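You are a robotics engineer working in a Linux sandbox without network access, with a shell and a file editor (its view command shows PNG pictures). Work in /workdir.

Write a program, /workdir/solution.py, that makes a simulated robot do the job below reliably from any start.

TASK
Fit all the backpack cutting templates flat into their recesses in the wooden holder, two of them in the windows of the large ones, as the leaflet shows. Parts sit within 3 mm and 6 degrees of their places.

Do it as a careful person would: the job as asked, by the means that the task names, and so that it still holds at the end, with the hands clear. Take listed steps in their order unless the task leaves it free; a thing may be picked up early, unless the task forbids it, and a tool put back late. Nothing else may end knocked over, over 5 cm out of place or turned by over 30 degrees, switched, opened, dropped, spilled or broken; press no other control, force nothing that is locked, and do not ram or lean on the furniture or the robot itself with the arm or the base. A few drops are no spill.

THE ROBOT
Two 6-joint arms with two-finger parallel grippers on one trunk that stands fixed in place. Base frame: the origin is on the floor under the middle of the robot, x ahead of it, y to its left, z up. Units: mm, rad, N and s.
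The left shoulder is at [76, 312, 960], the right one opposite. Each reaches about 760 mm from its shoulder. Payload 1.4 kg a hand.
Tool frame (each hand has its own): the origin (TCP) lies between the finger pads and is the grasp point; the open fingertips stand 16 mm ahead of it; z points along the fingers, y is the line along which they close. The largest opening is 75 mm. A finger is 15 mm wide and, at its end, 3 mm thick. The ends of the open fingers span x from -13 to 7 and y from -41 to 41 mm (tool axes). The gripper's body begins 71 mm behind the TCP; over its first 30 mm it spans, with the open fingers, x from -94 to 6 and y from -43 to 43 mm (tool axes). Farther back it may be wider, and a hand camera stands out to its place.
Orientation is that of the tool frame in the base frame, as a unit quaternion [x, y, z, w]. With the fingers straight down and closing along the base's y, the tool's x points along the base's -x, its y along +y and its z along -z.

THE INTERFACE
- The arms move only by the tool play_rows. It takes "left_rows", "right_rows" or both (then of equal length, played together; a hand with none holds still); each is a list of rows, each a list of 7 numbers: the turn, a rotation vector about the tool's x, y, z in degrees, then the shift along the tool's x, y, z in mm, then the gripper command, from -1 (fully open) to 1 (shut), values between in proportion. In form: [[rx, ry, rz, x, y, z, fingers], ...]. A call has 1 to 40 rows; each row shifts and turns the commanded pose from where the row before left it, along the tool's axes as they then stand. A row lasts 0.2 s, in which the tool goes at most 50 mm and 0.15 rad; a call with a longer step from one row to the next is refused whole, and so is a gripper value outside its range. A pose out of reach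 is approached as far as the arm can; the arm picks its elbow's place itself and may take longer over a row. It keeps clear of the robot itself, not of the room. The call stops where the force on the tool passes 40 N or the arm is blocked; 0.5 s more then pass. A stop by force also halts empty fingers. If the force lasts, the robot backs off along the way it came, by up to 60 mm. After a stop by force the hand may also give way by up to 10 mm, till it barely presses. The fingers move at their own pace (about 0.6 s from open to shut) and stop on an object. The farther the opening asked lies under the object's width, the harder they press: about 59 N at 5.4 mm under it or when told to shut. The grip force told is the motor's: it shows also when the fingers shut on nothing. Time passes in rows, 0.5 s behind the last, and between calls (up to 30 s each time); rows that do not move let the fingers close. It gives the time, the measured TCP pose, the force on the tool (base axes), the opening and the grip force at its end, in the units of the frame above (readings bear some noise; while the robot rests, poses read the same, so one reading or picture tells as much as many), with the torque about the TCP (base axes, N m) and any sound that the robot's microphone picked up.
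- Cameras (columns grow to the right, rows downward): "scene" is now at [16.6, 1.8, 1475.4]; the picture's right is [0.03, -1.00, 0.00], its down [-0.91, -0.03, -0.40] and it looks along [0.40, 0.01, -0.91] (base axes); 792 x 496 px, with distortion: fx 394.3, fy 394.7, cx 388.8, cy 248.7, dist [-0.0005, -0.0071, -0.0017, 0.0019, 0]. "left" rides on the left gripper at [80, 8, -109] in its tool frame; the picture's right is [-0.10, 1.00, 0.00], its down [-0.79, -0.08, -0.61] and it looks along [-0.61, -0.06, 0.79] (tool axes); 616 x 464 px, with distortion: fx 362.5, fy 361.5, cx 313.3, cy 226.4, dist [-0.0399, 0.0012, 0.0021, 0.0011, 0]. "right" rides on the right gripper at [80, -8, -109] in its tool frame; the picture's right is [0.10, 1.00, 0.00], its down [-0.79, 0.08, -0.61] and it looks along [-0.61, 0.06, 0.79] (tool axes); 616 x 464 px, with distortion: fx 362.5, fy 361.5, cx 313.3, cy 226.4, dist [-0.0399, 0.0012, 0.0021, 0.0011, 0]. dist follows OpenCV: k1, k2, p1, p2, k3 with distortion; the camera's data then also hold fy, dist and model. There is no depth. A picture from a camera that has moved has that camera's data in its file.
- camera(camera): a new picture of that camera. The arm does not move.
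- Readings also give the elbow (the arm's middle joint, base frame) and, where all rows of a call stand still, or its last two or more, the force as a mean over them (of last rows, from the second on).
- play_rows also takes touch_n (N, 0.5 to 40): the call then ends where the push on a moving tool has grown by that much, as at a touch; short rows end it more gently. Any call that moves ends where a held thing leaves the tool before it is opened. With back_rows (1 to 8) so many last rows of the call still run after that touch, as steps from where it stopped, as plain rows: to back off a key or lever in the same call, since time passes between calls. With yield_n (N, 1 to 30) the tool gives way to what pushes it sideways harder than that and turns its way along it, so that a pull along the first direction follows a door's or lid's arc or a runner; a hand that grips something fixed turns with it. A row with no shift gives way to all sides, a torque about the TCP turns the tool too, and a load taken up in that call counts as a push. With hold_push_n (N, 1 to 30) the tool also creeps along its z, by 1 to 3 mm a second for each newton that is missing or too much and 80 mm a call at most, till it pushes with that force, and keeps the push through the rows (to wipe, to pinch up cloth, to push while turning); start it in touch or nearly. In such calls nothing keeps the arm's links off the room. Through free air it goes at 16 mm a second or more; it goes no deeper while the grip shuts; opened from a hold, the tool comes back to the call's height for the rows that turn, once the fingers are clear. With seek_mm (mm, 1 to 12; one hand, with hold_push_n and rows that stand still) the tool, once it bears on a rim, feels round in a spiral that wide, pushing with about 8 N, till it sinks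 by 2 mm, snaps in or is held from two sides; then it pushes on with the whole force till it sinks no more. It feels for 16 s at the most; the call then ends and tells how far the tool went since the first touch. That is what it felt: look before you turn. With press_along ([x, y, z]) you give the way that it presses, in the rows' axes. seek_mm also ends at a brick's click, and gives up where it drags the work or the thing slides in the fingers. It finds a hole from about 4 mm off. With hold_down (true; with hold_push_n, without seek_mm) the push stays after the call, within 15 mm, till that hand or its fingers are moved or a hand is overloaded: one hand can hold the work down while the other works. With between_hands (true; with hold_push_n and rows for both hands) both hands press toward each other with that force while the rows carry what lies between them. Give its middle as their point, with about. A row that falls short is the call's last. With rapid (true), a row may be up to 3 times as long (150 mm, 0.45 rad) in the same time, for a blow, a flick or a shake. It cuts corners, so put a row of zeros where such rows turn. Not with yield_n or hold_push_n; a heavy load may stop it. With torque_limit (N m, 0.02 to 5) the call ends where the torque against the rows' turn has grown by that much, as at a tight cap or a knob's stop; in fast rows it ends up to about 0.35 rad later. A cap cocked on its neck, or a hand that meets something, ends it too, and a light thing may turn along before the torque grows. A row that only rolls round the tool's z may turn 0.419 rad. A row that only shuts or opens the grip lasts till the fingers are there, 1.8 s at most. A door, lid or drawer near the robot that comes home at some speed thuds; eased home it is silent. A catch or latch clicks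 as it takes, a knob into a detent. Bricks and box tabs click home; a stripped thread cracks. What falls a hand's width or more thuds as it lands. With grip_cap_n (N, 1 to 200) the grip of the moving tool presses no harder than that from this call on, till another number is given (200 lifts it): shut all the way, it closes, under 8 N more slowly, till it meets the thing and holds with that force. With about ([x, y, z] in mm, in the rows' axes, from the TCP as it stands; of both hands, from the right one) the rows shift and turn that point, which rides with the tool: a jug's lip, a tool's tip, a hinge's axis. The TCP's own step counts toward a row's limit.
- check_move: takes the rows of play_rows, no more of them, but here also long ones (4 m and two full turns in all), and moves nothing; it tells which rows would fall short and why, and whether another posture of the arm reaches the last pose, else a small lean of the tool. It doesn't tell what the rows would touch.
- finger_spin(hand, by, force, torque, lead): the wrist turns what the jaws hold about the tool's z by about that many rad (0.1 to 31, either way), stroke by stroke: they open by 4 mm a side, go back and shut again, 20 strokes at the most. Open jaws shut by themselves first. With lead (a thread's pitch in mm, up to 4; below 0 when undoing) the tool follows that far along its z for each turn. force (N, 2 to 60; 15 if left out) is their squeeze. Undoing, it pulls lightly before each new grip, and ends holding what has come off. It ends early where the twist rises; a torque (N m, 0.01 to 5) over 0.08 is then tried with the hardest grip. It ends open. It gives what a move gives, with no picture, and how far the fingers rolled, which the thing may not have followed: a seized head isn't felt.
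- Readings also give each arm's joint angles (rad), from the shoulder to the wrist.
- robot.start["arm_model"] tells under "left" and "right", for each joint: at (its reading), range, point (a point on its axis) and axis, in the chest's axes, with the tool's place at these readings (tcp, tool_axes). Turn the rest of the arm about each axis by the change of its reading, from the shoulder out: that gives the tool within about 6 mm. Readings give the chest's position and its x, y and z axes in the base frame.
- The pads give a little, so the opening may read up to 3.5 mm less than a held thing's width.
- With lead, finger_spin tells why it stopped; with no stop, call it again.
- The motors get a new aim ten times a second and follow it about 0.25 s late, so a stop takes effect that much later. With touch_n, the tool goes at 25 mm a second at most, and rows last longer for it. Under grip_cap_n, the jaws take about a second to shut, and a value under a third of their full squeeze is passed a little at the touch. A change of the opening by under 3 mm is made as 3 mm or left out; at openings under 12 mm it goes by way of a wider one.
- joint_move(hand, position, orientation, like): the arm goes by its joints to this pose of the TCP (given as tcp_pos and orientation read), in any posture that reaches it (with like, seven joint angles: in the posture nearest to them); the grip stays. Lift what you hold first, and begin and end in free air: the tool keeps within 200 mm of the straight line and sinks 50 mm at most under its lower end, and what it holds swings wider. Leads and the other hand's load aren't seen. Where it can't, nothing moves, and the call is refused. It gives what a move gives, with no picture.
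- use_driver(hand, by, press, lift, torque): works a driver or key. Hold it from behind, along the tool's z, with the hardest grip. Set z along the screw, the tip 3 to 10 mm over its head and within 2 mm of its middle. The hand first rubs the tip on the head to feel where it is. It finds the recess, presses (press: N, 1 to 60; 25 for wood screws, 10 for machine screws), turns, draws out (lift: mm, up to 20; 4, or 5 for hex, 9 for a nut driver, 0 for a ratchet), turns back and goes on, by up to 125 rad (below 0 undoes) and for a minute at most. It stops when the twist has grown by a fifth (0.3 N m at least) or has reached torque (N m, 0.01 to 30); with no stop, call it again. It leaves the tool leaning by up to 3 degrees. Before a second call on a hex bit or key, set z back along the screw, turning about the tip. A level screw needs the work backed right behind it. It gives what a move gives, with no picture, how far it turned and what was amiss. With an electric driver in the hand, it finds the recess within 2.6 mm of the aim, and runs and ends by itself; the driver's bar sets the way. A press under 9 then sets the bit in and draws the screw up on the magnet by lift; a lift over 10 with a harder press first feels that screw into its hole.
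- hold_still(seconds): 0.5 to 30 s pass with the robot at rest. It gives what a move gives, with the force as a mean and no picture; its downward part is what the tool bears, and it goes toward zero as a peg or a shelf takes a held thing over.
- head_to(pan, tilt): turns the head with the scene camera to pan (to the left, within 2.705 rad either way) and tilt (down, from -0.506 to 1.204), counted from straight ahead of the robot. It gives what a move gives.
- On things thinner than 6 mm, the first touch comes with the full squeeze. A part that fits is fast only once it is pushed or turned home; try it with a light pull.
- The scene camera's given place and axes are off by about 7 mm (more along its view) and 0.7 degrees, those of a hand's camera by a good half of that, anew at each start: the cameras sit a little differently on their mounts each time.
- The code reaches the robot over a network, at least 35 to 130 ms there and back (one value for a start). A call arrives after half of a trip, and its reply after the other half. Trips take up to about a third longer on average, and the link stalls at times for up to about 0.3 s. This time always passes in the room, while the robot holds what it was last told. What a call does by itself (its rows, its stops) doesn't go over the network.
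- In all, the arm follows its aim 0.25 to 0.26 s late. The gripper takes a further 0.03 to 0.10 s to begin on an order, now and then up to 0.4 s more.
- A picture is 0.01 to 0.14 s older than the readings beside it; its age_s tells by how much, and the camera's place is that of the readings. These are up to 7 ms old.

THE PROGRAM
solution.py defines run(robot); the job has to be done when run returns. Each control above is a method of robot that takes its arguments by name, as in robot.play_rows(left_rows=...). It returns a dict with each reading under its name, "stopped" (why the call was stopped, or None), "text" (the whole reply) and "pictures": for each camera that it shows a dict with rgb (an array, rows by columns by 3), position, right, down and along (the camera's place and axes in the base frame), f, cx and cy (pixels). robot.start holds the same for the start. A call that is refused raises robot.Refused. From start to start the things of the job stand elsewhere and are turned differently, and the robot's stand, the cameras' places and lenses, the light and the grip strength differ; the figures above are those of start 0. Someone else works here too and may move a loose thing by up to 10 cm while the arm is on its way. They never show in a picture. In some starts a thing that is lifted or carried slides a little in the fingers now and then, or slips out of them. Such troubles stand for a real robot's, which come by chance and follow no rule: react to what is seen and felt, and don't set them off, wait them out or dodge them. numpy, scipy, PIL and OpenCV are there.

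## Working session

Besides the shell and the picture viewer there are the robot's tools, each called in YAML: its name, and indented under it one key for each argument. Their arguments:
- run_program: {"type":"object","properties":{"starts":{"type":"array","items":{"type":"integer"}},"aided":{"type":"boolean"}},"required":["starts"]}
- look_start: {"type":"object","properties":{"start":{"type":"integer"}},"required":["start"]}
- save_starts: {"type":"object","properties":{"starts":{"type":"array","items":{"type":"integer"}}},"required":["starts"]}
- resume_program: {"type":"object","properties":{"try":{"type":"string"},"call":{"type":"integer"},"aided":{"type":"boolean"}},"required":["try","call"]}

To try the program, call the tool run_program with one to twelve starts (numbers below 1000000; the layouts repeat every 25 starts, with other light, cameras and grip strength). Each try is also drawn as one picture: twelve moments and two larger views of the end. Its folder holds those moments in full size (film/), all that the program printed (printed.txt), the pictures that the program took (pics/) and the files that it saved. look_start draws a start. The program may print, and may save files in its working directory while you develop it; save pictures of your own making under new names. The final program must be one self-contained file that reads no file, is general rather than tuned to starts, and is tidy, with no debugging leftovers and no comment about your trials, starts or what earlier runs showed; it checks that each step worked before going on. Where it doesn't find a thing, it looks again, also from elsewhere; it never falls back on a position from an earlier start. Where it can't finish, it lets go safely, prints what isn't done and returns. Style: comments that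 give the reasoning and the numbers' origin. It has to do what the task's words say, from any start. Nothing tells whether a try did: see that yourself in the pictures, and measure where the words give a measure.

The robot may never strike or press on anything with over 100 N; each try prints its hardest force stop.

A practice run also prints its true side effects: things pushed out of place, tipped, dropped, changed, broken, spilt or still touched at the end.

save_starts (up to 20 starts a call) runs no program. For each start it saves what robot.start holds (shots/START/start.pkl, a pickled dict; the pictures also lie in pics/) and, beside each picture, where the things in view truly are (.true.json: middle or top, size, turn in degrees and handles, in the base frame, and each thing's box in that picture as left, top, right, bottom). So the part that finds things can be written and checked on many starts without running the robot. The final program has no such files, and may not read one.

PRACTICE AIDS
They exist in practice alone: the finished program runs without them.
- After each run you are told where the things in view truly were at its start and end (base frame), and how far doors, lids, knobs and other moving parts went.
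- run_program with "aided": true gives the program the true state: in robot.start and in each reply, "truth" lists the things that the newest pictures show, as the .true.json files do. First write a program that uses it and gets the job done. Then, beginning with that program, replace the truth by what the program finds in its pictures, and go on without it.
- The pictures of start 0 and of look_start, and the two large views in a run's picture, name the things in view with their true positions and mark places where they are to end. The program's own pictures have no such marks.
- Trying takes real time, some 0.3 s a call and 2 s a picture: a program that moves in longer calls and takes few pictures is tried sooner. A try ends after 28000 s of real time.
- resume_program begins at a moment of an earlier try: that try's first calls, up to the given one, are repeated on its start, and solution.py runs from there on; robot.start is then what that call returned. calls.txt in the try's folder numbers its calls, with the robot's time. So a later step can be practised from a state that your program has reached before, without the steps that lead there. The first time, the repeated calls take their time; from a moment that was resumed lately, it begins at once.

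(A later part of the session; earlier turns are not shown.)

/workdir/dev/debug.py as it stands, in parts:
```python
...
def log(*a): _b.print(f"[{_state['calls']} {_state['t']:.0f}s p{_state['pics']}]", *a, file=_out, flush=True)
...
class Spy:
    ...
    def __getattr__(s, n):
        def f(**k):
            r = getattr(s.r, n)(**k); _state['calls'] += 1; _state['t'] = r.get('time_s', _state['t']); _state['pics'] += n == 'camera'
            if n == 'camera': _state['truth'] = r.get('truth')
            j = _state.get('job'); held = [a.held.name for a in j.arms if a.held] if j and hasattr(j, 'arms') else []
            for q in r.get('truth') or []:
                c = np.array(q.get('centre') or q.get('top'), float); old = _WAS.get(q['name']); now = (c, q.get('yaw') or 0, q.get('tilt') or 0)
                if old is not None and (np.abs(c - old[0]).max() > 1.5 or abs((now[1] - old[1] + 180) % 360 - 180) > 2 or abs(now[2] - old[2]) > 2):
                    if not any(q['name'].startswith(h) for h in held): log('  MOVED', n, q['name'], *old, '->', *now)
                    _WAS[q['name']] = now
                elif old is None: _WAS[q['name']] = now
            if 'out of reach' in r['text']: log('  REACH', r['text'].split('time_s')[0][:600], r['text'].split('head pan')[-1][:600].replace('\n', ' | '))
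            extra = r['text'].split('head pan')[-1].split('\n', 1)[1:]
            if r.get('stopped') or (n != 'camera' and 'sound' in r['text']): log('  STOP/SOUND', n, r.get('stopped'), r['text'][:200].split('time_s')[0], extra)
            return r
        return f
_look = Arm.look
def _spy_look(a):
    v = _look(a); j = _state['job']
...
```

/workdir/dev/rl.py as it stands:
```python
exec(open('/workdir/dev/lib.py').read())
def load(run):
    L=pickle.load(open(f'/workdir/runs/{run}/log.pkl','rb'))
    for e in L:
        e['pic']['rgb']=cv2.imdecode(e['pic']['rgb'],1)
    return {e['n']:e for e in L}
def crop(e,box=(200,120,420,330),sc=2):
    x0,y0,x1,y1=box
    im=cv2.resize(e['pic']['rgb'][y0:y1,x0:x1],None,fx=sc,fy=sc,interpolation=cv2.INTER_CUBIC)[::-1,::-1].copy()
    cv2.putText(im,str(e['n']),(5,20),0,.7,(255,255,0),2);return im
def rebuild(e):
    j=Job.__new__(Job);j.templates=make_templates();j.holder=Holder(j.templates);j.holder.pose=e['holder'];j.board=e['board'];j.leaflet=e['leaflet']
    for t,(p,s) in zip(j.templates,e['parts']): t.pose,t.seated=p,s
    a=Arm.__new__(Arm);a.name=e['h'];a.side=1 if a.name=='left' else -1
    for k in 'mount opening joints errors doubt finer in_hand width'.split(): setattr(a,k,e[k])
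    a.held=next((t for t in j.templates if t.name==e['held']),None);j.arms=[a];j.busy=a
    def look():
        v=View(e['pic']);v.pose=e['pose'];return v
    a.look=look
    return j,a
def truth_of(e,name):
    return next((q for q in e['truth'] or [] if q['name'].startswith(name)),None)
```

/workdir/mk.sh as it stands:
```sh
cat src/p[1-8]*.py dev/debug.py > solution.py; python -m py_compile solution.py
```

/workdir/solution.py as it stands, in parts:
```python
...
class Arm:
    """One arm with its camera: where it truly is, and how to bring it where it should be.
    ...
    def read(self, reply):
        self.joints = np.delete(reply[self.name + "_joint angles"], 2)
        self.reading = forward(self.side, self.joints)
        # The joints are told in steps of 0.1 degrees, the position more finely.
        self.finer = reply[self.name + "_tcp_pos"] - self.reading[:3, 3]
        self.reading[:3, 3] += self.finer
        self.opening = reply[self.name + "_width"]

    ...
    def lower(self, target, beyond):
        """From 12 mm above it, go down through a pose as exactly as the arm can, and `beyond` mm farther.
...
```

```bash
cd /workdir; python - <<'E'
s=open('dev/debug.py').read()
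s=s.replace("""            r = getattr(s.r, n)(**k); _state""","""            chk = None
            if n == 'play_rows':
                key = next(a for a in k if a.endswith('_rows'))
                if len(k[key]) > 8: chk = s.r.check_move(**{key: k[key]})['text']
            r = getattr(s.r, n)(**k); _state""")
s=s.replace("""log('  REACH', r['text'].split('time_s')[0][:600], r['text'].split('head pan')[-1][:600].replace('\\n', ' | '))""",
"""log('  REACH', [l for l in r['text'].split('\\n') if 'reach' in l], 'CHECK', chk and chk[:900], 'PATH', _state.get('path'), 'NOW', [r[h + '_joint angles'] for h in ('left', 'right')])
            elif chk and ('short' in chk.split('time_s')[0] and 'no row' not in chk.lower()) and _state.setdefault('nchk', 0) < 3: _state['nchk'] += 1; log('  CHK', chk[:400])""")
s=s.replace("_look = Arm.look\n","""_play = Arm.play
def _spy_play(a, path, **o):
    _state['path'] = (a.name, len(path), np.array([a.aim] + list(path))[::max(1, len(path) // 12)].round(2).tolist(), np.round(path[-1], 2)); return _play(a, path, **o)
Arm.play = _spy_play
_look = Arm.look
""")
open('dev/debug.py','w').write(s)
E
sh mk.sh; grep -n "chk" solution.py | cut -c1-160; cat dev/s.py
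```

```text
1860:            chk = None
1863:                if len(k[key]) > 8: chk = s.r.check_move(**{key: k[key]})['text']
1873:            if 'out of reach' in r['text']: log('  REACH', [l for l in r['text'].split('\n') if 'reach' in l], 'CHECK', chk and chk[:900], 'PATH', _state.g
1874:            elif chk and ('short' in chk.split('time_s')[0] and 'no row' not in chk.lower()) and _state.setdefault('nchk', 0) < 3: _state['nchk'] += 1; log
import sys,re,glob
for d in sys.argv[1:]:
  for f in sorted(glob.glob(f'/workdir/runs/{d}*/out.txt')):
    o=f.split('/')[-2]+':'
    for l in open(f):
        m=re.match(r'\[(\d+) (\d+)s p(\d+)\]\s+(\w+)(.*)',l)
        if not m: continue
        c,t,p,k,r=m.groups();w=r.split()
        if k=='pick': n=re.match(r' (.*) (left|right) ([\d.]+) pitch (-?\d+) ([\d.]+) (\d+)',r).groups();o+=f'\n p{p} {t}s {n[0]} {n[1][0].upper()}{n[3]}'+(f' lean{n[5]}' if int(n[5])>4 else '')+(' edge' if n[4]!='12.0' else '')+':'
        elif k=='ready': o+=f' r{w[-1]}'
        elif k=='down': o+=f' D{float(w[-1]):.1f}'
        elif k=='seek': o+=' SEEK'
        elif k=='set': o+=f' set{w[-1]}'
        elif k=='inspect': o+=f' I{float(w[-1]):.1f}'
        elif k=='study': o+=' st'
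        elif k=='scan' and int(p)>27: o+=' f'
        elif k=='PRINT': o+=f' <{r.strip()[:50]}>' if r.strip()[:50] not in o[-60:] else ''
        elif k=='STOP': o+=f' STOP@{c}'
        elif k=='real': o+=f' END {t}s p{p} real {float(w[0]):.0f} cpu {float(w[2]):.0f}'
    print(o)
```

run_program:
  starts: [108,109,100,101]
  aided: true

```text
start 108: the program ran to its end; ended at 1194 s after 567 calls; force stops 0; side effects: none; picture: runs/026_start108/film.png
truly, at the start (base frame, mm): back panel template middle [514.0, 142.0, 780.0], turned 90.0 degrees; front panel template middle [514.0, -322.0, 780.0], turned -96.0 degrees; left gusset template middle [519.0, -408.0, 780.0], turned 90.0 degrees; right gusset template middle [517.0, 228.0, 780.0], turned -85.0 degrees; left strap template middle [546.0, 370.0, 762.0], turned -136.0 degrees; right strap template middle [515.0, -468.0, 780.0], turned 90.0 degrees; bag floor template middle [400.0, 245.0, 780.0], turned 90.0 degrees; side pocket template middle [400.0, -315.0, 780.0], turned 0.0 degrees; handle template middle [339.0, 92.0, 759.0], turned -91.0 degrees; front pocket template middle [400.0, -390.0, 780.0], turned 180.0 degrees; lash patch template middle [359.0, -480.0, 780.0], turned -13.0 degrees
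truly, at the end (base frame, mm): back panel template middle [508.0, -42.0, 792.0], turned -90.0 degrees; front panel template middle [508.0, -138.0, 792.0], turned -90.0 degrees; left gusset template middle [508.0, 24.0, 792.0], turned -90.0 degrees; right gusset template middle [507.0, -204.0, 792.0], turned -90.0 degrees; left strap template middle [507.0, 64.0, 792.0], turned -90.0 degrees; right strap template middle [506.0, -244.0, 792.0], turned -90.0 degrees; bag floor template middle [400.0, 245.0, 780.0], turned 90.0 degrees; side pocket template middle [400.0, -315.0, 780.0], turned 0.0 degrees; handle template middle [338.0, 95.0, 759.0], turned -91.0 degrees; front pocket template middle [489.0, -138.0, 792.0], turned -89.0 degrees; lash patch template middle [529.0, -42.0, 792.0], turned 0.0 degrees; grey project board middle [468.0, -90.0, 759.0], turned -90.0 degrees; template holder middle [482.0, -90.0, 777.0], turned -90.0 degrees; leaflet middle [681.0, -125.0, 883.0], turned -90.0 degrees
oved
handle: it found no way there; nothing moved
side pocket: it found no way there; nothing moved
side pocket: it found no way there; nothing moved
side pocket: it found no way there; nothing moved
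side pocket: it found no way there; nothing moved
side pocket: it found no way there; nothing moved
side pocket: it found no way there; nothing moved
side pocket: it found no way there; nothing moved
side pocket: it found no way there; nothing moved
side pocket: it found no way there; nothing moved
side pocket: it found no way there; nothing moved
side pocket: it found no way there; nothing moved
side pocket: it found no way there; nothing moved
side pocket: it found no way there; nothing moved
side pocket: it found no way there; nothing moved
side pocket: it found no way there; nothing moved
side pocket: it found no way there; nothing moved
side pocket: it found no way there; nothing moved
side pocket: it found no way there; nothing moved
side pocket: it found no way there; nothing moved
side pocket: it found no way there; nothing moved
bag floor: it found no way there; nothing moved
bag floor: it found no way there; nothing moved
bag floor: it found no way there; nothing moved
bag floor: it found no way there; nothing moved
bag floor: it found no way there; nothing moved
bag floor: it found no way there; nothing moved
bag floor: it found no way there; nothing moved
bag floor: it found no way there; nothing moved
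bag floor: it found no way there; nothing moved
bag floor: it found no way there; nothing moved
bag floor: it found no way there; nothing moved
bag floor: it found no way there; nothing moved
bag floor: it found no way there; nothing moved
bag floor: it found no way there; nothing moved
bag floor: it found no way there; nothing moved
bag floor: it found no way there; nothing moved
bag floor: it found no way there; nothing moved
bag floor: it found no way there; nothing moved
bag floor: it found no way there; nothing moved
bag floor: it found no way there; nothing moved
right strap: it found no way there; nothing moved
right gusset: it found no way there; nothing moved
front panel: it found no way there; nothing moved
front pocket: it found no way there; nothing moved
lash patch: it found no way there; nothing moved
back panel: it found no way there; nothing moved
left gusset: it found no way there; nothing moved
left strap: it found no way there; nothing moved
parking: it found no way there; nothing moved
Not in place: handle, side pocket, bag floor

start 109: the program ran to its end; ended at 2223 s after 1192 calls; force stops 0; side effects: none; picture: runs/026_start109/film.png
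truly, at the start (base frame, mm): back panel template middle [614.0, 142.0, 780.0], turned 90.0 degrees; front panel template middle [614.0, -322.0, 780.0], turned -96.0 degrees; left gusset template middle [460.0, -407.0, 780.0], turned -3.0 degrees; right gusset template middle [617.0, 228.0, 780.0], turned -85.0 degrees; left strap template middle [487.0, 349.0, 771.0], turned 161.0 degrees; right strap template middle [630.0, -481.0, 780.0], turned 24.0 degrees; bag floor template middle [500.0, 245.0, 780.0], turned 90.0 degrees; side pocket template middle [446.0, -199.0, 773.0], turned -61.0 degrees; handle template middle [435.0, 149.0, 765.0], turned 109.0 degrees; front pocket template middle [524.0, -360.0, 780.0], turned -85.0 degrees; lash patch template middle [442.0, -478.0, 767.0], turned -57.0 degrees
truly, at the end (base frame, mm): back panel template middle [609.0, -44.0, 792.0], turned -90.0 degrees; front panel template middle [608.0, -139.0, 792.0], turned -90.0 degrees; left gusset template middle [607.0, 24.0, 792.0], turned -89.0 degrees; right gusset template middle [607.0, -206.0, 792.0], turned -90.0 degrees; left strap template middle [608.0, 62.0, 792.0], turned -89.0 degrees; right strap template middle [606.0, -245.0, 792.0], turned -90.0 degrees; bag floor template middle [526.0, -92.0, 792.0], turned -90.0 degrees; side pocket template middle [526.0, 13.0, 792.0], turned -90.0 degrees; handle template middle [524.0, -202.0, 792.0], turned 90.0 degrees; front pocket template middle [589.0, -140.0, 792.0], turned -89.0 degrees; lash patch template middle [631.0, -44.0, 792.0], turned 89.0 degrees
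left gusset: it does not lie flat in its recess
left gusset: it does not lie flat in its recess
left gusset: it does not lie flat in its recess
left gusset: it does not lie flat in its recess
left gusset: it does not lie flat in its recess
left gusset: it does not lie flat in its recess
left gusset: it does not lie flat in its recess
left gusset: it does not lie flat in its recess
left gusset: it does not lie flat in its recess
left gusset: the left arm falls short of its aim
left gusset: it is no longer there
left gusset: it does not lie flat in its recess
left gusset: it does not lie flat in its recess
left gusset: it does not lie flat in its recess
Not in place: left gusset

start 100: the program ran to its end; ended at 1044 s after 509 calls; force stops 0; side effects: none; picture: runs/026_start100/film.png
truly, at the start (base frame, mm): back panel template middle [514.0, 192.0, 780.0], turned 90.0 degrees; front panel template middle [514.0, -272.0, 780.0], turned -96.0 degrees; left gusset template middle [519.0, -358.0, 780.0], turned 90.0 degrees; right gusset template middle [495.0, 307.0, 780.0], turned 70.0 degrees; left strap template middle [588.0, 375.0, 762.0], turned 83.0 degrees; right strap template middle [515.0, -418.0, 780.0], turned 90.0 degrees; bag floor template middle [366.0, 303.0, 780.0], turned 28.0 degrees; side pocket template middle [342.0, -225.0, 770.0], turned 90.0 degrees; handle template middle [398.0, 211.0, 780.0], turned 96.0 degrees; front pocket template middle [367.0, -354.0, 780.0], turned 155.0 degrees; lash patch template middle [416.0, -430.0, 780.0], turned 170.0 degrees
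truly, at the end (base frame, mm): back panel template middle [508.0, 8.0, 792.0], turned -90.0 degrees; front panel template middle [508.0, -88.0, 792.0], turned -90.0 degrees; left gusset template middle [508.0, 74.0, 792.0], turned -90.0 degrees; right gusset template middle [507.0, -155.0, 792.0], turned -90.0 degrees; left strap template middle [507.0, 114.0, 792.0], turned -89.0 degrees; right strap template middle [506.0, -194.0, 792.0], turned -90.0 degrees; bag floor template middle [424.0, -40.0, 792.0], turned -90.0 degrees; side pocket template middle [425.0, 65.0, 792.0], turned -90.0 degrees; handle template middle [424.0, -150.0, 792.0], turned 90.0 degrees; front pocket template middle [489.0, -88.0, 792.0], turned -89.0 degrees; lash patch template middle [529.0, 8.0, 792.0], turned -180.0 degrees
side pocket: the left arm was stopped: out of reach
side pocket: the right arm was stopped: out of reach
All templates are in place.

start 101: the program ran to its end; ended at 934 s after 486 calls; force stops 0; side effects: none; picture: runs/026_start101/film.png
truly, at the start (base frame, mm): back panel template middle [464.0, 292.0, 780.0], turned 90.0 degrees; front panel template middle [464.0, -172.0, 780.0], turned -96.0 degrees; left gusset template middle [469.0, -258.0, 780.0], turned 90.0 degrees; right gusset template middle [467.0, 378.0, 780.0], turned -85.0 degrees; left strap template middle [353.0, 490.0, 762.0], turned 67.0 degrees; right strap template middle [476.0, -347.0, 778.0], turned -164.0 degrees; bag floor template middle [350.0, 395.0, 780.0], turned 90.0 degrees; side pocket template middle [283.0, -67.0, 769.0], turned -172.0 degrees; handle template middle [356.0, 305.0, 780.0], turned -10.0 degrees; front pocket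 template middle [350.0, -240.0, 780.0], turned 180.0 degrees; lash patch template middle [377.0, -314.0, 780.0], turned -25.0 degrees; template holder middle [432.0, 60.0, 777.0], turned -90.0 degrees; grey project board middle [418.0, 60.0, 759.0], turned -90.0 degrees; leaflet middle [631.0, 25.0, 883.0], turned -90.0 degrees
truly, at the end (base frame, mm): back panel template middle [458.0, 108.0, 792.0], turned -90.0 degrees; front panel template middle [458.0, 12.0, 792.0], turned -90.0 degrees; left gusset template middle [457.0, 174.0, 792.0], turned -90.0 degrees; right gusset template middle [457.0, -55.0, 792.0], turned -90.0 degrees; left strap template middle [457.0, 214.0, 792.0], turned -89.0 degrees; right strap template middle [456.0, -95.0, 792.0], turned -90.0 degrees; bag floor template middle [374.0, 60.0, 792.0], turned -90.0 degrees; side pocket template middle [375.0, 165.0, 792.0], turned -90.0 degrees; handle template middle [374.0, -50.0, 792.0], turned 90.0 degrees; front pocket template middle [439.0, 11.0, 792.0], turned -89.0 degrees; lash patch template middle [478.0, 107.0, 792.0], turned 90.0 degrees
side pocket: the left arm was stopped: out of reach
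side pocket: the left arm was stopped: out of reach
side pocket: the left arm was stopped: out of reach
All templates are in place.
```

```bash
cd /workdir; python dev/s.py 026 | cut -c1-330; grep -n -B12 -A12 "REACH" runs/026_start108/out.txt | cut -c1-2200 | head -120
```

```text
026_start100: st st st
 p29 264s front panel R-7: D0.7 I-0.1 I-0.1
 p35 308s back panel L-7: D1.7 I-0.2 I-0.1
 p41 359s lash patch R23: D5.1 D3.9 D0.3 I0.3 I0.0
 p49 419s front pocket R0: D-0.1 I-0.4 I-0.4
 p55 464s left gusset R30: D0.6 I-0.1 I0.1
 p61 510s right gusset L0:
 p62 524s right gusset L0: set0
 p65 552s right gusset R0: D1.1 I-0.5 I-0.4
 p71 606s left strap L0: D3.7 D4.1 D4.1 D3.5 D0.3 I0.0 I-0.2
 p81 678s right strap R0: D0.4 I-0.2 I-0.3
 p87 729s handle L30: D4.5 D-0.2 I-0.4 I-0.4
 p94 786s side pocket L-7 lean43: <side pocket: the left arm was stopped: out of reac>
 p94 793s side pocket R-7 lean43: <side pocket: the right arm was stopped: out of rea>
 p94 807s side pocket L15 lean43: D0.2 I0.1 I0.1
 p100 861s bag floor L0: D1.1 I-0.5 I-0.2 I-0.2 I-0.2 I-0.4 I-0.3 I-0.5 I-0.6 I-0.3 I-0.2 I-0.1 I-0.2 I-0.1 I-0.5 I-0.4 I0.1 I-0.1 I0.3 I-0.1 I0.2 I-0.0 I-0.2 I0.0 I-0.1 <All templates are in place.> END 1044s p128 real 1753 cpu 248
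026_start101: st st st st st
 p31 267s front panel R-7: D0.3 I-0.4 I-0.5
 p37 309s back panel L0: D0.4 I-0.2 I0.0
 p43 359s lash patch R30: D3.8 D0.0 I0.6 I0.0
 p50 411s front pocket R0: D0.1 I-0.1 I-0.3
 p56 452s left gusset R0: set0
 p59 481s left gusset L0: D1.4 I-0.5 I-0.0
 p65 528s right gusset L-7: D1.6 I-0.4 I-0.1
 p71 569s left strap L0: D4.6 D0.1 I-0.3 I-0.3
 p78 618s right strap R0 lean21: D0.6 I0.3 I-0.3
 p84 658s handle L0: D-0.2 I-0.3 I-0.2
 p90 700s side pocket L0 lean26: <side pocket: the left arm was stopped: out of reac>
 p91 707s side pocket L0 lean27: <side pocket: the left arm was stopped: out of reac>
 p92 717s side pocket L0 lean27: <side pocket: the left arm was stopped: out of reac>
 p92 721s side pocket L0 lean27: D1.0 I-0.1 I0.0
 p98 758s bag floor L0: D1.0 I-0.3 I-0.2 I0.1 I-0.2 I-0.1 I-0.3 I-0.2 I-0.4 I-0.2 I-0.1 I-0.3 I-0.5 I-0.3 I-0.3 I0.1 I0.5 I-0.2 I-0.1 I0.0 I0.2 I0.2 I-0.1 I0.0 I-0.1 <All templates are in place.> END 934s p126 real 1607 cpu 249
026_start108: st st st st
 p30 278s front panel R0: D0.9 I-0.5 I-0.2
 p36 320s back panel L-15: D0.9 I-0.0 I-0.3
 p42 374s lash patch R-15: D0.9 I0.2 I0.1
 p48 422s front pocket R0: D0.1 I-0.3 I-0.2
 p54 460s left gusset R-15: D2.0 I-0.0 I0.0
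 p60 504s right gusset L0: set0
 p63 541s right gusset R-7: D1.9 I-0.2 I-0.1
 p69 590s left strap L15: D5.0 D2.9 D3.9 D3.0 D6.5 D0.4 I-0.4 I0.3
 p80 658s right strap R0: D2.8 D2.6 I-0.3 I-0.3 st st st st
 p91 752s handle R82 lean109: <handle: the right arm was stopped: out of reach>
 p91 771s handle R-68 lean109: <handle: the right arm was stopped: out of reach>
 p91 780s handle R82 lean109: <handle: it found no way there; nothing moved>
 p91 780s handle R105 lean109: <handle: it found no way there; nothing moved>
 p91 780s handle R-75 lean109: <handle: it found no way there; nothing moved>
 p91 780s handle R82 lean109: <handle: it found no way there; nothing moved>
 p91 780s handle R105 lean109: <handle: it found no way there; nothing moved>
 p91 780s handle R-68 lean109: <handle: it found no way there; nothing moved>
 p91 780s handle R82 lean109: <handle: it found no way there; nothing moved>
 p91 780s handle R105 lean109: <handle: it found no way there; nothing moved>
 p91 780s handle R-75 lean109: <handle: it found no way there; nothing moved>
 p91 780s handle R82 lean109: <handle: it found no way there; nothing moved>
 p91 780s handle R105 lean109: <handle: it found no way there; nothing moved>
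 p91 780s handle R-68 lean109: <handle: it found no way there; nothing moved>
 p91 780s handle R82 lean109: <handle: it found no way there; nothing moved>
 p91 780s handle R105 lean109: <handle: it found no way there; nothing moved>
 p91 780s handle R-75 lean109: <handle: it found no way there; nothing moved>
 p91 780s handle R82 lean109: <handle: it found no way there; nothing moved>
 p91 780s handle R105 lean109: <handle: it found no way there; nothing moved>
 p91 780s side pocket R0: <side pocket: it found no way there; nothing moved>
 p91 780s side pocket R0: <side pocket: it found no way there; nothing moved>
 p91 780s side pocket R8: <side pocket: it found no way there; nothing moved>
 p91 780s side pocket R8: <side pocket: it found no way there; nothing moved>
 p91 780s side pocket R-7: <side pocket: it found no way there; nothing moved>
 p91 780s side pocket R-15: <side pocket: it found no way there; nothing moved>
 p91 780s side pocket R23: <side pocket: it found no way there; nothing moved>
 p91 780s side pocket R23: <side pocket: it found no way there; nothing moved>
 p91 780s side pocket R-30: <side pocket: it found no way there; nothing moved>
 p91 780s side pocket R30: <side pocket: it found no way there; nothing moved>
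 p91 780s side pocket R0: <side pocket: it found no way there; nothing moved>
 p91 780s side pocket R0: <side pocket: it found no way there; nothing moved>
 p91 780s side pocket R0: <side pocket: it found no way there; nothing moved>
 p91 780s side pocket R0: <side pocket: it found no way there; nothing moved>
 p91 780s side pocket R15: <side pocket: it found no way there; nothing moved>
 p91 780s side pocket R0: <side pocket: it found no way there; nothing moved>
 p91 780s side pocket R-15: <side pocket: it found no way there; nothing moved>
 p91 780s side pocket R15: <side pocket: it found no way there; nothing moved>
 p91 780s side pocket R0: <side pocket: it found no way there; nothing moved>
 p91 780s side pocket R-22: <side pocket: it found no way there; nothing moved>
 p91 780s bag floor L-7: <bag floor: it found no way there; nothing moved>
 p91 780s bag floor L-7: <bag floor: it found no way there; nothing moved>
 p91 780s bag floor L-7: <bag floor: it found no way there; nothing moved>
 p91 780s bag floor L-7: <bag floor: it found no way there; nothing moved>
 p91 780s bag floor L-7: <bag floor: it found no way there; nothing moved>
 p91 780s bag floor L-7: <bag floor: it found no way there; nothing moved>
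 p91 780s bag floor L-7: <bag floor: it found no way there; nothing moved>
 p91 780s bag floor L-7: <bag floor: it found no way there; nothing moved>
 p91 780s bag floor L-7: <bag floor: it found no way there; nothing moved>
 p91 780s bag floor L-7: <bag floor: it found no way there; nothing moved>
 p91 780s bag floor L-7: <bag floor: it found no way there; nothing moved>
 p91 780s bag floor L-7: <bag floor: it found no way there; nothing moved>
 p91 780s bag floor L-7: <bag floor: it found no way there; nothing moved>
 p91 780s bag floor L-7: <bag floor: it found no way there; nothing moved>
 p91 780s bag floor L-7: <bag floor: it found no way there; nothing moved>
 p91 780s bag floor L-7: <bag floor: it found no way there; nothing moved>
 p91 780s bag floor L-7: <bag floor: it found no way there; nothing moved>
 p91 780s bag floor L-7: <bag floor: it found no way there; nothing moved>
 p91 780s bag floor L-7: <bag floor: it found no way there; nothing moved>
 p91 780s bag floor L-7: <bag floor: it found no way there; nothing moved> <right strap: it found no way there; nothing moved> <right gusset: it found no way there; nothing moved> <front panel: it found no way there; nothing moved> <front pocket: it found no way there; nothing moved> <lash patch: it found no way there; nothing m
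 p91 780s handle R-68 lean109: <handle: it found no way there; nothing moved>
 p91 780s handle R82 lean109: <handle: it found no way there; nothing moved>
 p91 780s handle R105 lean109: <handle: it found no way there; nothing moved>
 p91 780s handle R-75 lean109: <handle: it found no way there; nothing moved>
 p91 780s handle R82 lean109: <handle: it found no way there; nothing moved>
 p91 780s handle R105 lean109: <handle: it found no way there; nothing moved>
 p91 780s handle R-68 lean109: <handle: it found no way there; nothing moved>
 p91 780s handle R82 lean109: <handle: it found no way there; nothing moved>
 p91 780s handle R105 lean109: <handle: it found no way there; nothing moved>
 p91 780s handle R-68 lean109: <handle: it found no way there; nothing moved>
 p91 780s handle R82 lean109: <handle: it found no way there; nothing moved>
 p91 780s handle R105 lean109: <handle: it found no way there; nothing moved>
 p91 780s handle R-75 lean109: <handle: it found no way there; nothing moved>
 p91 780s handle R82 lean109: <handle: it found no way there; nothing moved>
 p91 780s handle R105 lean109: <handle: it found no way there; nothing moved>
 p91 780s handle R-68 lean109: <handle: it found no way there; nothing moved>
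 p91 780s handle R82 lean109: <handle: it found no way there; nothing moved>
 p91 780s handle R105 lean109: <handle: it found no way there; nothing moved>
 p91 780s handle R-68 lean109: <handle: it found no way there; nothing moved>
 p91 780s handle R82 lean109: <handle: it found no way there; nothing moved>
 p91 780s side pocket R23: <side pocket: it found no way there; nothing moved>
 p91 780s side pocket R23: <side pocket: it found no way there; nothing moved>
 p91 780s side pocket R8: <side pocket: it found no way there; nothing moved>
 p91 780s side pocket R30: <side pocket: it found no way there; nothing moved>
 p91 780s side pocket R30: <side pocket: it found no way there; nothing moved>
 p91 780s side pocket R-15: <side pocket: it found no way there; nothing moved>
 p91 780s side pocket R-7: <side pocket: it found no way there; nothing moved>
 p91 780s side pocket R-22: <side pocket: it found no way there; nothing moved>
 p91 780s side pocket R8: <side pocket: it found no way there; nothing moved>
 p91 780s side pocket R38: <side pocket: it found no way there; nothing moved>
 p91 780s side pocket R-22: <side pocket: it found no way there; nothing moved>
 p91 780s side pocket R38: <side pocket: it found no way there; nothing moved>
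 p91 780s side pocket R-7: <side pocket: it found no way there; nothing moved>
 p91 780s side pocket R-22: <side pocket: it found no way there; nothing moved>
 p91 780s side pocket R-15: <side pocket: it found no way there; nothing moved>
 p91 780s side pocket R23: <side pocket: it found no way there; nothing moved>
 p91 780s side pocket R-22: <side pocket: it found no way there; nothing moved>
 p91 780s side pocket R23: <side pocket: it found no way there; nothing moved>
 p91 780s side pocket R-22: <side pocket: it found no way there; nothing moved>
 p91 780s side pocket R-37: <side pocket: it found no way there; nothing moved>
 p91 780s bag floor L-7: <bag floor: it found no way there; nothing moved>
 p91 780s bag floor L-7: <bag floor: it found no way there; nothing moved>
 p91 780s bag floor L-7: <bag floor: it found no way there; nothing moved>
 p91 780s bag floor L-7: <bag floor: it found no way there; nothing moved>
 p91 780s bag floor L-7: <bag floor: it found no way there; nothing moved>
 p91 780s bag floor L-7: <bag floor: it found no way there; nothing moved>
 p91 780s bag floor L-7: <bag floor: it found no way there; nothing moved>
 p91 780s bag floor L-7: <bag floor: it found no way there; nothing moved>
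 p91 780s bag floor L-7: <bag floor: it found no way there; nothing moved>
 p91 780s bag floor L-7: <bag floor: it found no way there; nothing moved>
 p91 780s bag floor L-7: <bag floor: it found no way there; nothing moved>
 p91 780s bag floor L-7: <bag floor: it found no way there; nothing moved>
 p91 780s bag floor L-7: <bag floor: it found no way there; nothing moved>
 p91 780s bag floor L-7: <bag floor: it found no way there; nothing moved>
 p91 780s bag floor L-7: <bag floor: it found no way there; nothing moved>
 p91 780s bag floor L-7: <bag floor: it found no way there; nothing moved>
 p91 780s bag floor L-7: <bag floor: it found no way there; nothing moved>
 p91 780s bag floor L-7: <bag floor: it found no way there; nothing moved>
 p91 780s bag floor L-7: <bag floor: it found no way there; nothing moved>
 p91 780s bag floor L-7: <bag floor: it found no way there; nothing moved> <right strap: it found no way there; nothing moved> <right gusset: it found no way there; nothing moved> <front panel: it found no way there; nothing moved> <front pocket: it found no way there; nothing moved> <lash patch: it found no way there; nothing m
 p91 780s handle R105 lean109: <handle: it found no way there; nothing moved>
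 p91 780s handle R-75 lean109: <handle: it found no way there; nothing moved>
 p91 780s handle R82 lean109: <handle: it found no way there; nothing moved>
 p91 780s handle R105 lean109: <handle: it found no way there; nothing moved>
 p91 780s handle R-68 lean109: <handle: it found no way there; nothing moved>
 p91 780s handle R82 lean109: <handle: it found no way there; nothing moved>
 p91 780s handle R105 lean109: <handle: it found no way there; nothing moved>
 p91 780s handle R-68 lean109: <handle: it found no way there; nothing moved>
 p91 780s handle R82 lean109: <handle: it found no way there; nothing moved>
 p91 780s handle R105 lean109: <handle: it found no way there; nothing moved>
 p91 780s handle R-75 lean109: <handle: it found no way there; nothing moved>
 p91 780s handle R82 lean109: <handle: it found no way there; nothing moved>
 p91 780s handle R105 lean109: <handle: it found no way there; nothing moved>
 p91 780s handle R-68 lean109: <handle: it found no way there; nothing moved>
 p91 780s handle R82 lean109: <handle: it found no way there; nothing moved>
 p91 780s handle R105 lean109: <handle: it found no way there; nothing moved>
 p91 780s handle R-68 lean109: <handle: it found no way there; nothing moved>
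 p91 780s handle R82 lean109: <handle: it found no way there; nothing moved>
 p91 780s handle R105 lean109: <handle: it found no way there; nothing moved>
 p91 780s handle R-68 lean109: <handle: it found no way there; nothing moved>
 p91 780s side pocket R45: <side pocket: it found no way there; nothing moved>
 p91 780s side pocket R45: <side pocket: it found no way there; nothing moved>
 p91 780s side pocket R45: <side pocket: it found no way there; nothing moved>
 p91 780s side pocket R-30: <side pocket: it found no way there; nothing moved>
 p91 780s side pocket R30: <side pocket: it found no way there; nothing moved>
 p91 780s side pocket R0: <side pocket: it found no way there; nothing moved>
 p91 780s side pocket R0: <side pocket: it found no way there; nothing moved>
 p91 780s side pocket R0: <side pocket: it found no way there; nothing moved>
 p91 780s side pocket R0: <side pocket: it found no way there; nothing moved>
 p91 780s side pocket R15: <side pocket: it found no way there; nothing moved>
 p91 780s side pocket R0: <side pocket: it found no way there; nothing moved>
 p91 780s side pocket R-15: <side pocket: it found no way there; nothing moved>
 p91 780s side pocket R15: <side pocket: it found no way there; nothing moved>
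 p91 780s side pocket R0: <side pocket: it found no way there; nothing moved>
 p91 780s side pocket R-22: <side pocket: it found no way there; nothing moved>
 p91 780s side pocket R23: <side pocket: it found no way there; nothing moved>
 p91 780s side pocket R23: <side pocket: it found no way there; nothing moved>
 p91 780s side pocket R8: <side pocket: it found no way there; nothing moved>
 p91 780s side pocket R30: <side pocket: it found no way there; nothing moved>
 p91 780s side pocket R30: <side pocket: it found no way there; nothing moved>
 p91 780s bag floor L-7: <bag floor: it found no way there; nothing moved>
 p91 780s bag floor L-7: <bag floor: it found no way there; nothing moved>
 p91 780s bag floor L-7: <bag floor: it found no way there; nothing moved>
 p91 780s bag floor L-7: <bag floor: it found no way there; nothing moved>
 p91 780s bag floor L-7: <bag floor: it found no way there; nothing moved>
 p91 780s bag floor L-7: <bag floor: it found no way there; nothing moved>
 p91 780s bag floor L-7: <bag floor: it found no way there; nothing moved>
 p91 780s bag floor L-7: <bag floor: it found no way there; nothing moved>
 p91 780s bag floor L-7: <bag floor: it found no way there; nothing moved>
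 p91 780s bag floor L-7: <bag floor: it found no way there; nothing moved>
 p91 780s bag floor L-7: <bag floor: it found no way there; nothing moved>
 p91 780s bag floor L-7: <bag floor: it found no way there; nothing moved>
 p91 780s bag floor L-7: <bag floor: it found no way there; nothing moved>
 p91 780s bag floor L-7: <bag floor: it found no way there; nothing moved>
 p91 780s bag floor L-7: <bag floor: it found no way there; nothing moved>
 p91 780s bag floor L-7: <bag floor: it found no way there; nothing moved>
 p91 780s bag floor L-7: <bag floor: it found no way there; nothing moved>
 p91 780s bag floor L-7: <bag floor: it found no way there; nothing moved>
 p91 780s bag floor L-7: <bag floor: it found no way there; nothing moved>
 p91 780s bag floor L-7: <bag floor: it found no way there; nothing moved> <right strap: it found no way there; nothing moved> <right gusset: it found no way there; nothing moved> <front panel: it found no way there; nothing moved> <front pocket: it found no way there; nothing moved> <lash patch: it found no way there; nothing m
026_start109: st st st st st st st st st st
 p36 368s front panel R30: D0.6 I-0.3 I-0.3
 p42 415s back panel L30: set0
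 p45 458s back panel R30: D1.1 I-0.2 I-0.5
 p51 509s lash patch R38 lean51: D4.5 D0.0 I-0.4 I-0.4
 p58 566s front pocket R23: D0.1 I-0.3 I-0.2
 p64 604s left gusset R0: set0
 p67 638s left gusset R38: D5.6 D0.3 I-0.1 I-0.3
 p74 688s right gusset L30: set0
 p77 727s right gusset R23: D1.8 I-0.0 I-0.3
 p83 772s left strap L0 lean13: set0
 p86 807s left strap L38: D6.0 D5.5 D5.3 D5.2 D5.5 D5.3 D5.5 D2.9 I-0.2 I-0.7
 p99 889s right strap R38: set0
 p102 928s right strap R-15: D5.1 D0.9 I-0.2 I-0.2
 p109 978s handle R0 lean56:
 p110 986s handle R30: D6.0 D0.0 I-0.3 I-0.6
 p117 1036s side pocket R-22 lean44: set0
 p120 1064s side pocket R23: D3.3 D4.6 D4.5 D4.4 D4.4 D4.5 D2.5 I0.2 I0.1
 p132 1134s bag floor L30: set0
 p135 1174s bag floor R-7: D5.8 D0.5 I-0.5 I-0.3 I-0.2 I-0.3 I-0.1 I-0.4 I-0.3 I-0.4 I-0.2 I-0.4 I-0.3 I-0.1 I-0.5 I-0.3 I-0.4 I-0.2 I-0.1 I-0.5 I-0.2 I0.2 I-0.0 I8.1 I7.9 <left gusset: it does not lie flat in its recess> I0.0 I-0.3
 p165 1353s left gusset L38 lean6: D6.3 D0.2 I-0.0 I7.5 I7.4 <left gusset: it does not lie flat in its recess>
 p173 1402s left gusset L38 lean6: D6.5 D0.0 I-0.1 I7.7 I7.4 <left gusset: it does not lie flat in its recess>
 p181 1452s left gusset L38 lean6: D6.3 D0.4 I-0.3 I7.3 I7.5 <left gusset: it does not lie flat in its recess>
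 p189 1501s left gusset L38 lean6: D6.2 D0.4 I0.1 I7.8 I7.7 <left gusset: it does not lie flat in its recess>
 p197 1550s left gusset L38 lean6: D6.6 D1.0 I-0.1 I7.6 I8.0 <left gusset: it does not lie flat in its recess>
 p205 1598s left gusset L38 lean6: D6.1 D2.0 I0.0 I7.3 I7.4 <left gusset: it does not lie flat in its recess>
 p213 1644s left gusset L38 lean5: D6.6 D5.0 D0.5 I-0.1 I7.7 I8.0 <left gusset: it does not lie flat in its recess>
 p222 1696s left gusset L38 lean6: D6.5 D6.5 D0.3 I-0.0 I7.9 I7.1 <left gusset: it does not lie flat in its recess>
 p231 1747s left gusset L38 lean5: <left gusset: the left arm falls short of its aim> set0
 p234 1787s left gusset R38: <left gusset: it is no longer there> I-0.1 I-0.3 I-0.0 I-0.4 I-0.2 I-0.4 I-0.2 I-0.3 I-0.3 I-0.1 I-0.0 I-0.4 I0.6 I-0.2 I-0.3 I-0.5 I-0.4 I0.2 I-0.0 I-0.3 st
 p256 1919s left gusset L38: D5.7 D5.9 D0.7 I-0.1 I7.5 I7.3 <left gusset: it does not lie flat in its recess>
 p265 1979s left gusset L38 lean6: D4.7 D6.1 D0.8 I-0.4 I7.8 I7.7 <left gusset: it does not lie flat in its recess>
 p274 2034s left gusset L38 lean6: D5.9 D6.7 D0.3 I-0.3 I8.0 I0.0 I-0.0 I0.1 I-0.0 I-0.3 I-0.2 I-0.4 I-0.2 I-0.3 I-0.3 I-0.0 I-0.0 I-0.2 I-0.4 I-0.3 I-0.1 I-0.6 I-0.4 I0.2 I-0.2 I8.6 I7.7 <left gusset: it does not lie flat in its recess> I0.1 I-0.3 <Not in place: left gusset> END 2223s p306 real 3863 cpu 586
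295-[272 708s p86]   inspect right strap 0.84 0.85 marks 0.86 [-0.56 -0.31  0.4   0.1   0.22 -0.07] [ 0.22 -0.73  1.61  0.4   0.34 -0.25] -0.27
296-[274 713s p87]   holder 0.77 [-1.93 -0.48 -0.03 -0.2   0.02 -0.03]
297-[274 713s p87]   inspect right strap 0.69 0.74 marks 0.85 [-0.06 -0.34  0.06  0.14 -0.18  0.26] [ 0.46  0.28 -0.56  1.42 -1.93  0.84] -0.35
298-[277 723s p88]   study handle 0.32 (array([353.59,  97.31, 759.09]), 106)
299-[279 732s p89]   study handle 0.26 (array([359.29,  83.45, 759.62]), 144)
300-[279 732s p89]   agree 0.32 0.28 111 106
301-[281 741s p90]   study handle 0.23 (array([360.59, 147.35, 772.73]), 92)
302-[281 741s p90]   agree 0.32 0.28 112 106
303-[283 752s p91]   study handle 0.29 (array([352.31,  98.04, 754.42]), 107)
304-[283 752s p91]   agree 0.32 0.29 111 107
305-[283 752s p91]   cost 6.8
306-[283 752s p91] pick handle right 0 pitch 82 12.0 109
307:[285 771s p91]   REACH ["right hand out of reach, approached as far as the arm can: row 35 (row 35: the arm would meet the robot's body; short by 3.0 mm and 0.0 rad)"] CHECK right hand would fall short: row 35 (row 35: the arm would meet the robot's body; short by 4.0 mm and 0.0 rad; another posture of the arm reaches the last pose) PATH ('right', 37, [[-0.75, 0.08, 1.72, 1.34, 1.57, -0.75], [-0.57, 0.14, 1.71, 1.28, 1.61, -0.85], [-0.38, 0.21, 1.69, 1.22, 1.65, -0.95], [-0.19, 0.27, 1.67, 1.17, 1.69, -1.05], [-0.01, 0.33, 1.65, 1.11, 1.73, -1.15], [0.18, 0.4, 1.64, 1.05, 1.76, -1.25], [0.36, 0.46, 1.62, 0.99, 1.8, -1.35], [0.55, 0.52, 1.6, 0.93, 1.84, -1.45], [0.73, 0.59, 1.59, 0.87, 1.88, -1.55], [0.92, 0.65, 1.57, 0.82, 1.92, -1.65], [1.1, 0.71, 1.55, 0.76, 1.96, -1.75], [1.29, 0.78, 1.53, 0.7, 2.0, -1.85], [1.29, 0.84, 1.53, 0.68, 2.0, -1.85]], array([ 1.29,  0.83,  1.53,  0.68,  2.  , -1.85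])) NOW [[-0.754, 0.07, 0.0, 1.74, 1.335, 1.576, -0.754], [1.286, 0.834, 0.0, 1.513, 0.7, 1.986, -1.845]]
308-[285 771s p91] 
309-[285 771s p91] PRINT handle: the right arm was stopped: out of reach
310-[285 771s p91]   cost 8.1
311-[285 771s p91] pick handle right 0 pitch -68 12.0 109
312:[287 780s p91]   REACH ["right hand out of reach, approached as far as the arm can: row 20 (row 20: the arm would meet the robot's body; short by 3.0 mm and 0.087 rad)"] CHECK right hand would fall short: row 20, 21, 22, 23, 24, 25, 26, 27, 28, 29 (row 20: the arm would meet the robot's body; short by 2.0 mm and 0.105 rad; no clear posture reaches the last pose from here; it does with the tool turned by [-0.297, 0.384, -0.209] rad about the base axes) PATH ('right', 31, [[1.29, 0.83, 1.51, 0.7, 1.99, -1.85], [1.28, 0.82, 1.53, 0.67, 2.0, -1.63], [1.28, 0.8, 1.55, 0.65, 2.02, -1.41], [1.27, 0.78, 1.57, 0.62, 2.03, -1.19], [1.27, 0.77, 1.59, 0.6, 2.05, -0.97], [1.26, 0.75, 1.6, 0.57, 2.06, -0.75], [1.26, 0.74, 1.62, 0.54, 2.08, -0.53], [1.25, 0.72, 1.64, 0.52, 2.09, -0.31], [1.25, 0.7, 1.66, 0.49, 2.11, -0.09], [1.24, 0.69, 1.68, 0.47, 2.12, 0.13], [1.24, 0.67, 1.7, 0.44, 2.13, 0.35], [1.23, 0.65, 1.72, 0.41, 2.15, 0.56], [1.23, 0.64, 1.73, 0.39, 2.16, 0.78], [1.22, 0.62, 1.75, 0.36, 2.18, 1.0], [1.22, 0.64, 1.76, 0.34, 2.19, 1.11], [1.22, 0.68, 1.76, 0.33, 2.19, 1.11]], array([1.22, 0.66, 1.76, 0.33, 2.19, 1.11])) NOW [[-0.754, 0.07, 0.0, 1.738, 1.335, 1.576, -0.754], [1.243, 0.691, 0.0, 1.679, 0.464, 2.119, 0.255]]
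313-[287 780s p91] 
314-[287 780s p91] PRINT handle: the right arm was stopped: out of reach
315-[287 780s p91]   cost 9.9
316-[287 780s p91] pick handle right 0 pitch 82 12.0 109
317-[287 780s p91] Traceback (most recent call last):
318-  File "solution.py", line 1786, in attempt
319-    step(*arguments)
320-    ~~~~^^^^^^^^^^^^
321-  File "solution.py", line 1802, in advance
322-    self.pick(t)
323-    ~~~~~~~~~^^^
324-  File "solution.py", line 1615, in pick
```

```bash
cd /workdir; grep -h "REACH\|CHK" runs/026_start10[01]/out.txt | cut -c1-2200
```

```text
[300 793s p94]   REACH ["left hand out of reach, approached as far as the arm can: row 23 (row 23: the arm would meet the robot's body; short by 4.0 mm and 0.0 rad)"] CHECK every row is in reach PATH ('left', 25, [[0.72, 0.98, 0.83, 1.04, 1.11, -0.88], [0.77, 0.97, 0.86, 1.01, 1.2, -0.62], [0.81, 0.96, 0.89, 0.98, 1.3, -0.37], [0.86, 0.96, 0.92, 0.94, 1.39, -0.11], [0.91, 0.95, 0.95, 0.91, 1.49, 0.15], [0.96, 0.95, 0.98, 0.87, 1.59, 0.4], [1.0, 0.94, 1.01, 0.84, 1.68, 0.66], [1.05, 0.94, 1.04, 0.8, 1.78, 0.92], [1.1, 0.93, 1.07, 0.77, 1.88, 1.17], [1.14, 0.93, 1.1, 0.73, 1.97, 1.43], [1.19, 0.92, 1.13, 0.7, 2.07, 1.69], [1.21, 0.95, 1.15, 0.67, 2.12, 1.81], [1.21, 0.98, 1.15, 0.66, 2.12, 1.81]], array([1.21, 0.97, 1.15, 0.66, 2.12, 1.81])) NOW [[1.21, 0.965, 0.0, 1.148, 0.66, 2.108, 1.815], [-0.75, 0.08, 0.0, 1.723, 1.335, 1.576, -0.745]]
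[303 807s p94]   REACH ["right hand out of reach, approached as far as the arm can: row 14 (row 14: the arm would meet the robot's body; short by 7.0 mm and 0.035 rad)"] CHECK right hand would fall short: row 14 (row 14: the arm would meet the robot's body; short by 7.0 mm and 0.035 rad; no clear posture reaches the last pose from here; it does with the tool turned by [-0.209, 0.105, -0.14] rad about the base axes) PATH ('right', 16, [[-0.75, 0.08, 1.72, 1.34, 1.57, -0.75], [-0.67, 0.07, 1.81, 1.22, 1.58, -0.65], [-0.6, 0.05, 1.89, 1.11, 1.59, -0.54], [-0.52, 0.04, 1.97, 1.0, 1.6, -0.44], [-0.44, 0.03, 2.05, 0.88, 1.6, -0.34], [-0.36, 0.01, 2.13, 0.77, 1.61, -0.23], [-0.29, 0.0, 2.21, 0.65, 1.62, -0.13], [-0.21, -0.01, 2.29, 0.54, 1.63, -0.02], [-0.13, -0.02, 2.38, 0.42, 1.64, 0.08], [-0.06, -0.04, 2.46, 0.31, 1.65, 0.18], [0.02, -0.05, 2.54, 0.2, 1.66, 0.29], [0.1, -0.06, 2.62, 0.08, 1.66, 0.39], [0.18, -0.08, 2.7, -0.03, 1.67, 0.5], [0.23, -0.09, 2.76, -0.11, 1.68, 0.56], [0.26, -0.1, 2.79, -0.15, 1.69, 0.6], [0.26, -0.1, 2.79, -0.15, 1.69, 0.6], [0.25, -0.09, 2.78, -0.15, 1.68, 0.6]], array([ 0.25, -0.09,  2.78, -0.15,  1.68,  0.6 ])) NOW [[-0.749, 0.084, 0.0, 1.714, 1.337, 1.574, -0.749], [0.227, -0.072, 0.0, 2.745, -0.103, 1.672, 0.569]]
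[277 707s p91]   REACH ["left hand out of reach, approached as far as the arm can: row 4 (row 4: the arm would meet the robot's body; short by 5.0 mm and 0.017 rad)"] CHECK None PATH ('left', 6, [[1.18, 0.65, 1.61, 0.67, 1.98, 0.7], [1.17, 0.67, 1.62, 0.67, 1.97, 0.7], [1.17, 0.67, 1.64, 0.64, 1.98, 0.69], [1.17, 0.68, 1.65, 0.6, 1.99, 0.68], [1.17, 0.68, 1.67, 0.56, 2.0, 0.67], [1.17, 0.68, 1.67, 0.56, 2.0, 0.67], [1.17, 0.67, 1.66, 0.57, 1.99, 0.68]], array([1.17, 0.67, 1.66, 0.57, 1.99, 0.68])) NOW [[1.164, 0.672, 0.0, 1.634, 0.623, 1.977, 0.688], [-0.752, 0.075, 0.0, 1.724, 1.337, 1.573, -0.752]]
[282 715s p92]   REACH ["left hand out of reach, approached as far as the arm can: row 4 (row 4: the arm would meet the robot's body; short by 4.0 mm and 0.0 rad)"] CHECK None PATH ('left', 6, [[1.2, 0.73, 1.58, 0.63, 1.99, 0.32], [1.2, 0.73, 1.58, 0.63, 1.99, 0.32], [1.19, 0.75, 1.58, 0.61, 1.99, 0.31], [1.18, 0.77, 1.57, 0.59, 1.98, 0.3], [1.17, 0.79, 1.57, 0.57, 1.98, 0.3], [1.17, 0.79, 1.57, 0.57, 1.98, 0.3], [1.18, 0.77, 1.58, 0.57, 1.98, 0.3]], array([1.18, 0.77, 1.58, 0.57, 1.98, 0.3 ])) NOW [[1.182, 0.766, 0.0, 1.58, 0.595, 1.988, 0.309], [-0.752, 0.075, 0.0, 1.724, 1.337, 1.573, -0.752]]
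[286 721s p92]   REACH ["left hand out of reach, approached as far as the arm can: row 11 (row 11: the arm would meet the robot's body; short by 3.0 mm and 0.122 rad)"] CHECK left hand would fall short: row 11, 12, 13, 14, 15, 16, 17 (row 11: the arm would meet the robot's body; short by 2.0 mm and 0.122 rad; no clear posture reaches the last pose from here; it does with the tool turned by [-0.209, 0.471, -0.122] rad about the base axes) PATH ('left', 19, [[1.18, 0.72, 1.58, 0.62, 1.98, 0.3], [1.19, 0.72, 1.59, 0.62, 1.99, 0.2], [1.2, 0.72, 1.6, 0.62, 1.99, 0.1], [1.21, 0.71, 1.61, 0.62, 1.99, -0.01], [1.22, 0.71, 1.62, 0.62, 1.99, -0.11], [1.24, 0.71, 1.63, 0.61, 1.99, -0.21], [1.25, 0.7, 1.64, 0.61, 1.99, -0.31], [1.26, 0.7, 1.64, 0.61, 2.0, -0.42], [1.27, 0.7, 1.65, 0.61, 2.0, -0.52], [1.28, 0.69, 1.66, 0.61, 2.0, -0.62], [1.29, 0.69, 1.67, 0.61, 2.0, -0.72], [1.3, 0.69, 1.68, 0.61, 2.0, -0.83], [1.31, 0.68, 1.69, 0.6, 2.0, -0.93], [1.32, 0.68, 1.7, 0.6, 2.01, -1.03], [1.33, 0.68, 1.71, 0.6, 2.01, -1.13], [1.35, 0.67, 1.72, 0.6, 2.01, -1.24], [1.35, 0.67, 1.73, 0.6, 2.01, -1.3], [1.36, 0.66, 1.74, 0.6, 2.02, -1.34], [1.36, 0.66, 1.74, 0.6, 2.02, -1.34], [1.36, 0.67, 1.73, 0.6, 2.01, -1.34]], array([ 1.36,  0.67,  1.73,  0.6 ,  2.01, -1.34])) NOW [[1.285, 0.705, 0.0, 1.669, 0.606, 1.995, -0.698], [-0.754, 0.075, 0.0, 1.724, 1.339, 1.573, -0.752]]
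```

```bash
cd /workdir; export OMP_NUM_THREADS=1 OPENBLAS_NUM_THREADS=1; grep "inspect left gusset" runs/026_start109/out.txt | head -12 | cut -c1-220; cat dev/c1.py; python dev/c1.py 026_start109 161,162,163,171,172,173 "(0,0,616,464)" 0.8
```

```text
[224 684s p73]   inspect left gusset 0.74 0.74 marks 0.78 [-0.29 -0.51  0.2   0.15  0.26 -0.18] [ 0.78 -0.96  1.22  0.31  0.01 -0.35] -0.12
[226 688s p74]   inspect left gusset 0.66 0.68 marks 0.86 [ 0.19  0.13 -0.03  0.14 -0.11 -0.11] [ 0.24  1.18 -0.36  0.88  0.04  0.12] -0.34
[528 1336s p161]   inspect left gusset 0.81 0.81 marks 0.81 [ 0.67  0.68  0.36 -0.01  0.06  0.13] [0.68 0.89 0.27 0.09 0.17 0.09] -0.01
[530 1341s p162]   inspect left gusset 0.4 0.64 marks 0.67 [ 0.45  0.64  0.24 -0.26  0.14  0.27] [-0.96  0.55  3.01  0.13 -5.98  0.46] 8.05
[532 1343s p163]   inspect left gusset 0.48 0.62 marks 0.64 [ 0.24  0.6   0.16 -0.26  0.63  0.1 ] [-0.69  0.64  2.9   0.3  -5.83  0.66] 7.86
[559 1395s p171]   inspect left gusset 0.73 0.75 marks 0.84 [ 0.59  0.21  0.02  0.14 -0.07 -0.23] [ 0.61  0.81 -0.02  0.83 -0.11 -0.3 ] -0.02
[561 1400s p172]   inspect left gusset 0.49 0.65 marks 0.67 [ 0.27 -0.4   0.06 -0.39  0.65 -0.04] [-0.3  -0.49  2.71  0.14 -6.4   0.78] 7.48
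[563 1402s p173]   inspect left gusset 0.46 0.65 marks 0.66 [ 0.39 -0.37  0.21 -0.16  0.51 -0.01] [-1.08 -0.67  3.26  0.32 -6.21  0.93] 7.42
[586 1445s p179]   inspect left gusset 0.72 0.74 marks 0.85 [ 0.45  0.19 -0.08  0.13  0.04 -0.17] [ 0.42  1.32 -0.51  0.96  0.34 -0.14] -0.11
[588 1450s p180]   inspect left gusset 0.44 0.65 marks 0.65 [ 0.37 -0.41  0.27 -0.04  0.18  0.1 ] [-1.   -0.62  2.99  0.39 -6.01  0.86] 7.74
[590 1452s p181]   inspect left gusset 0.43 0.64 marks 0.65 [ 0.46 -0.5   0.17 -0.08  0.32  0.13] [-1.41 -0.73  3.07 -0.09 -5.56 -0.1 ] 7.4
[613 1494s p187]   inspect left gusset 0.71 0.75 marks 0.81 [0.05 0.53 0.06 0.22 0.06 0.15] [ 0.04  1.95 -0.89  0.61  0.29  0.13] -0.33
exec(open('/workdir/dev/rl.py').read())
L=load(sys.argv[1]); ns=[int(a) for a in sys.argv[2].split(',')]
box=eval(sys.argv[3]) if len(sys.argv)>3 else (220,110,420,290)
sc=float(sys.argv[4]) if len(sys.argv)>4 else 2.4
mont([crop(L[n],box,sc) for n in ns],3,'/workdir/v/c1.png')
```

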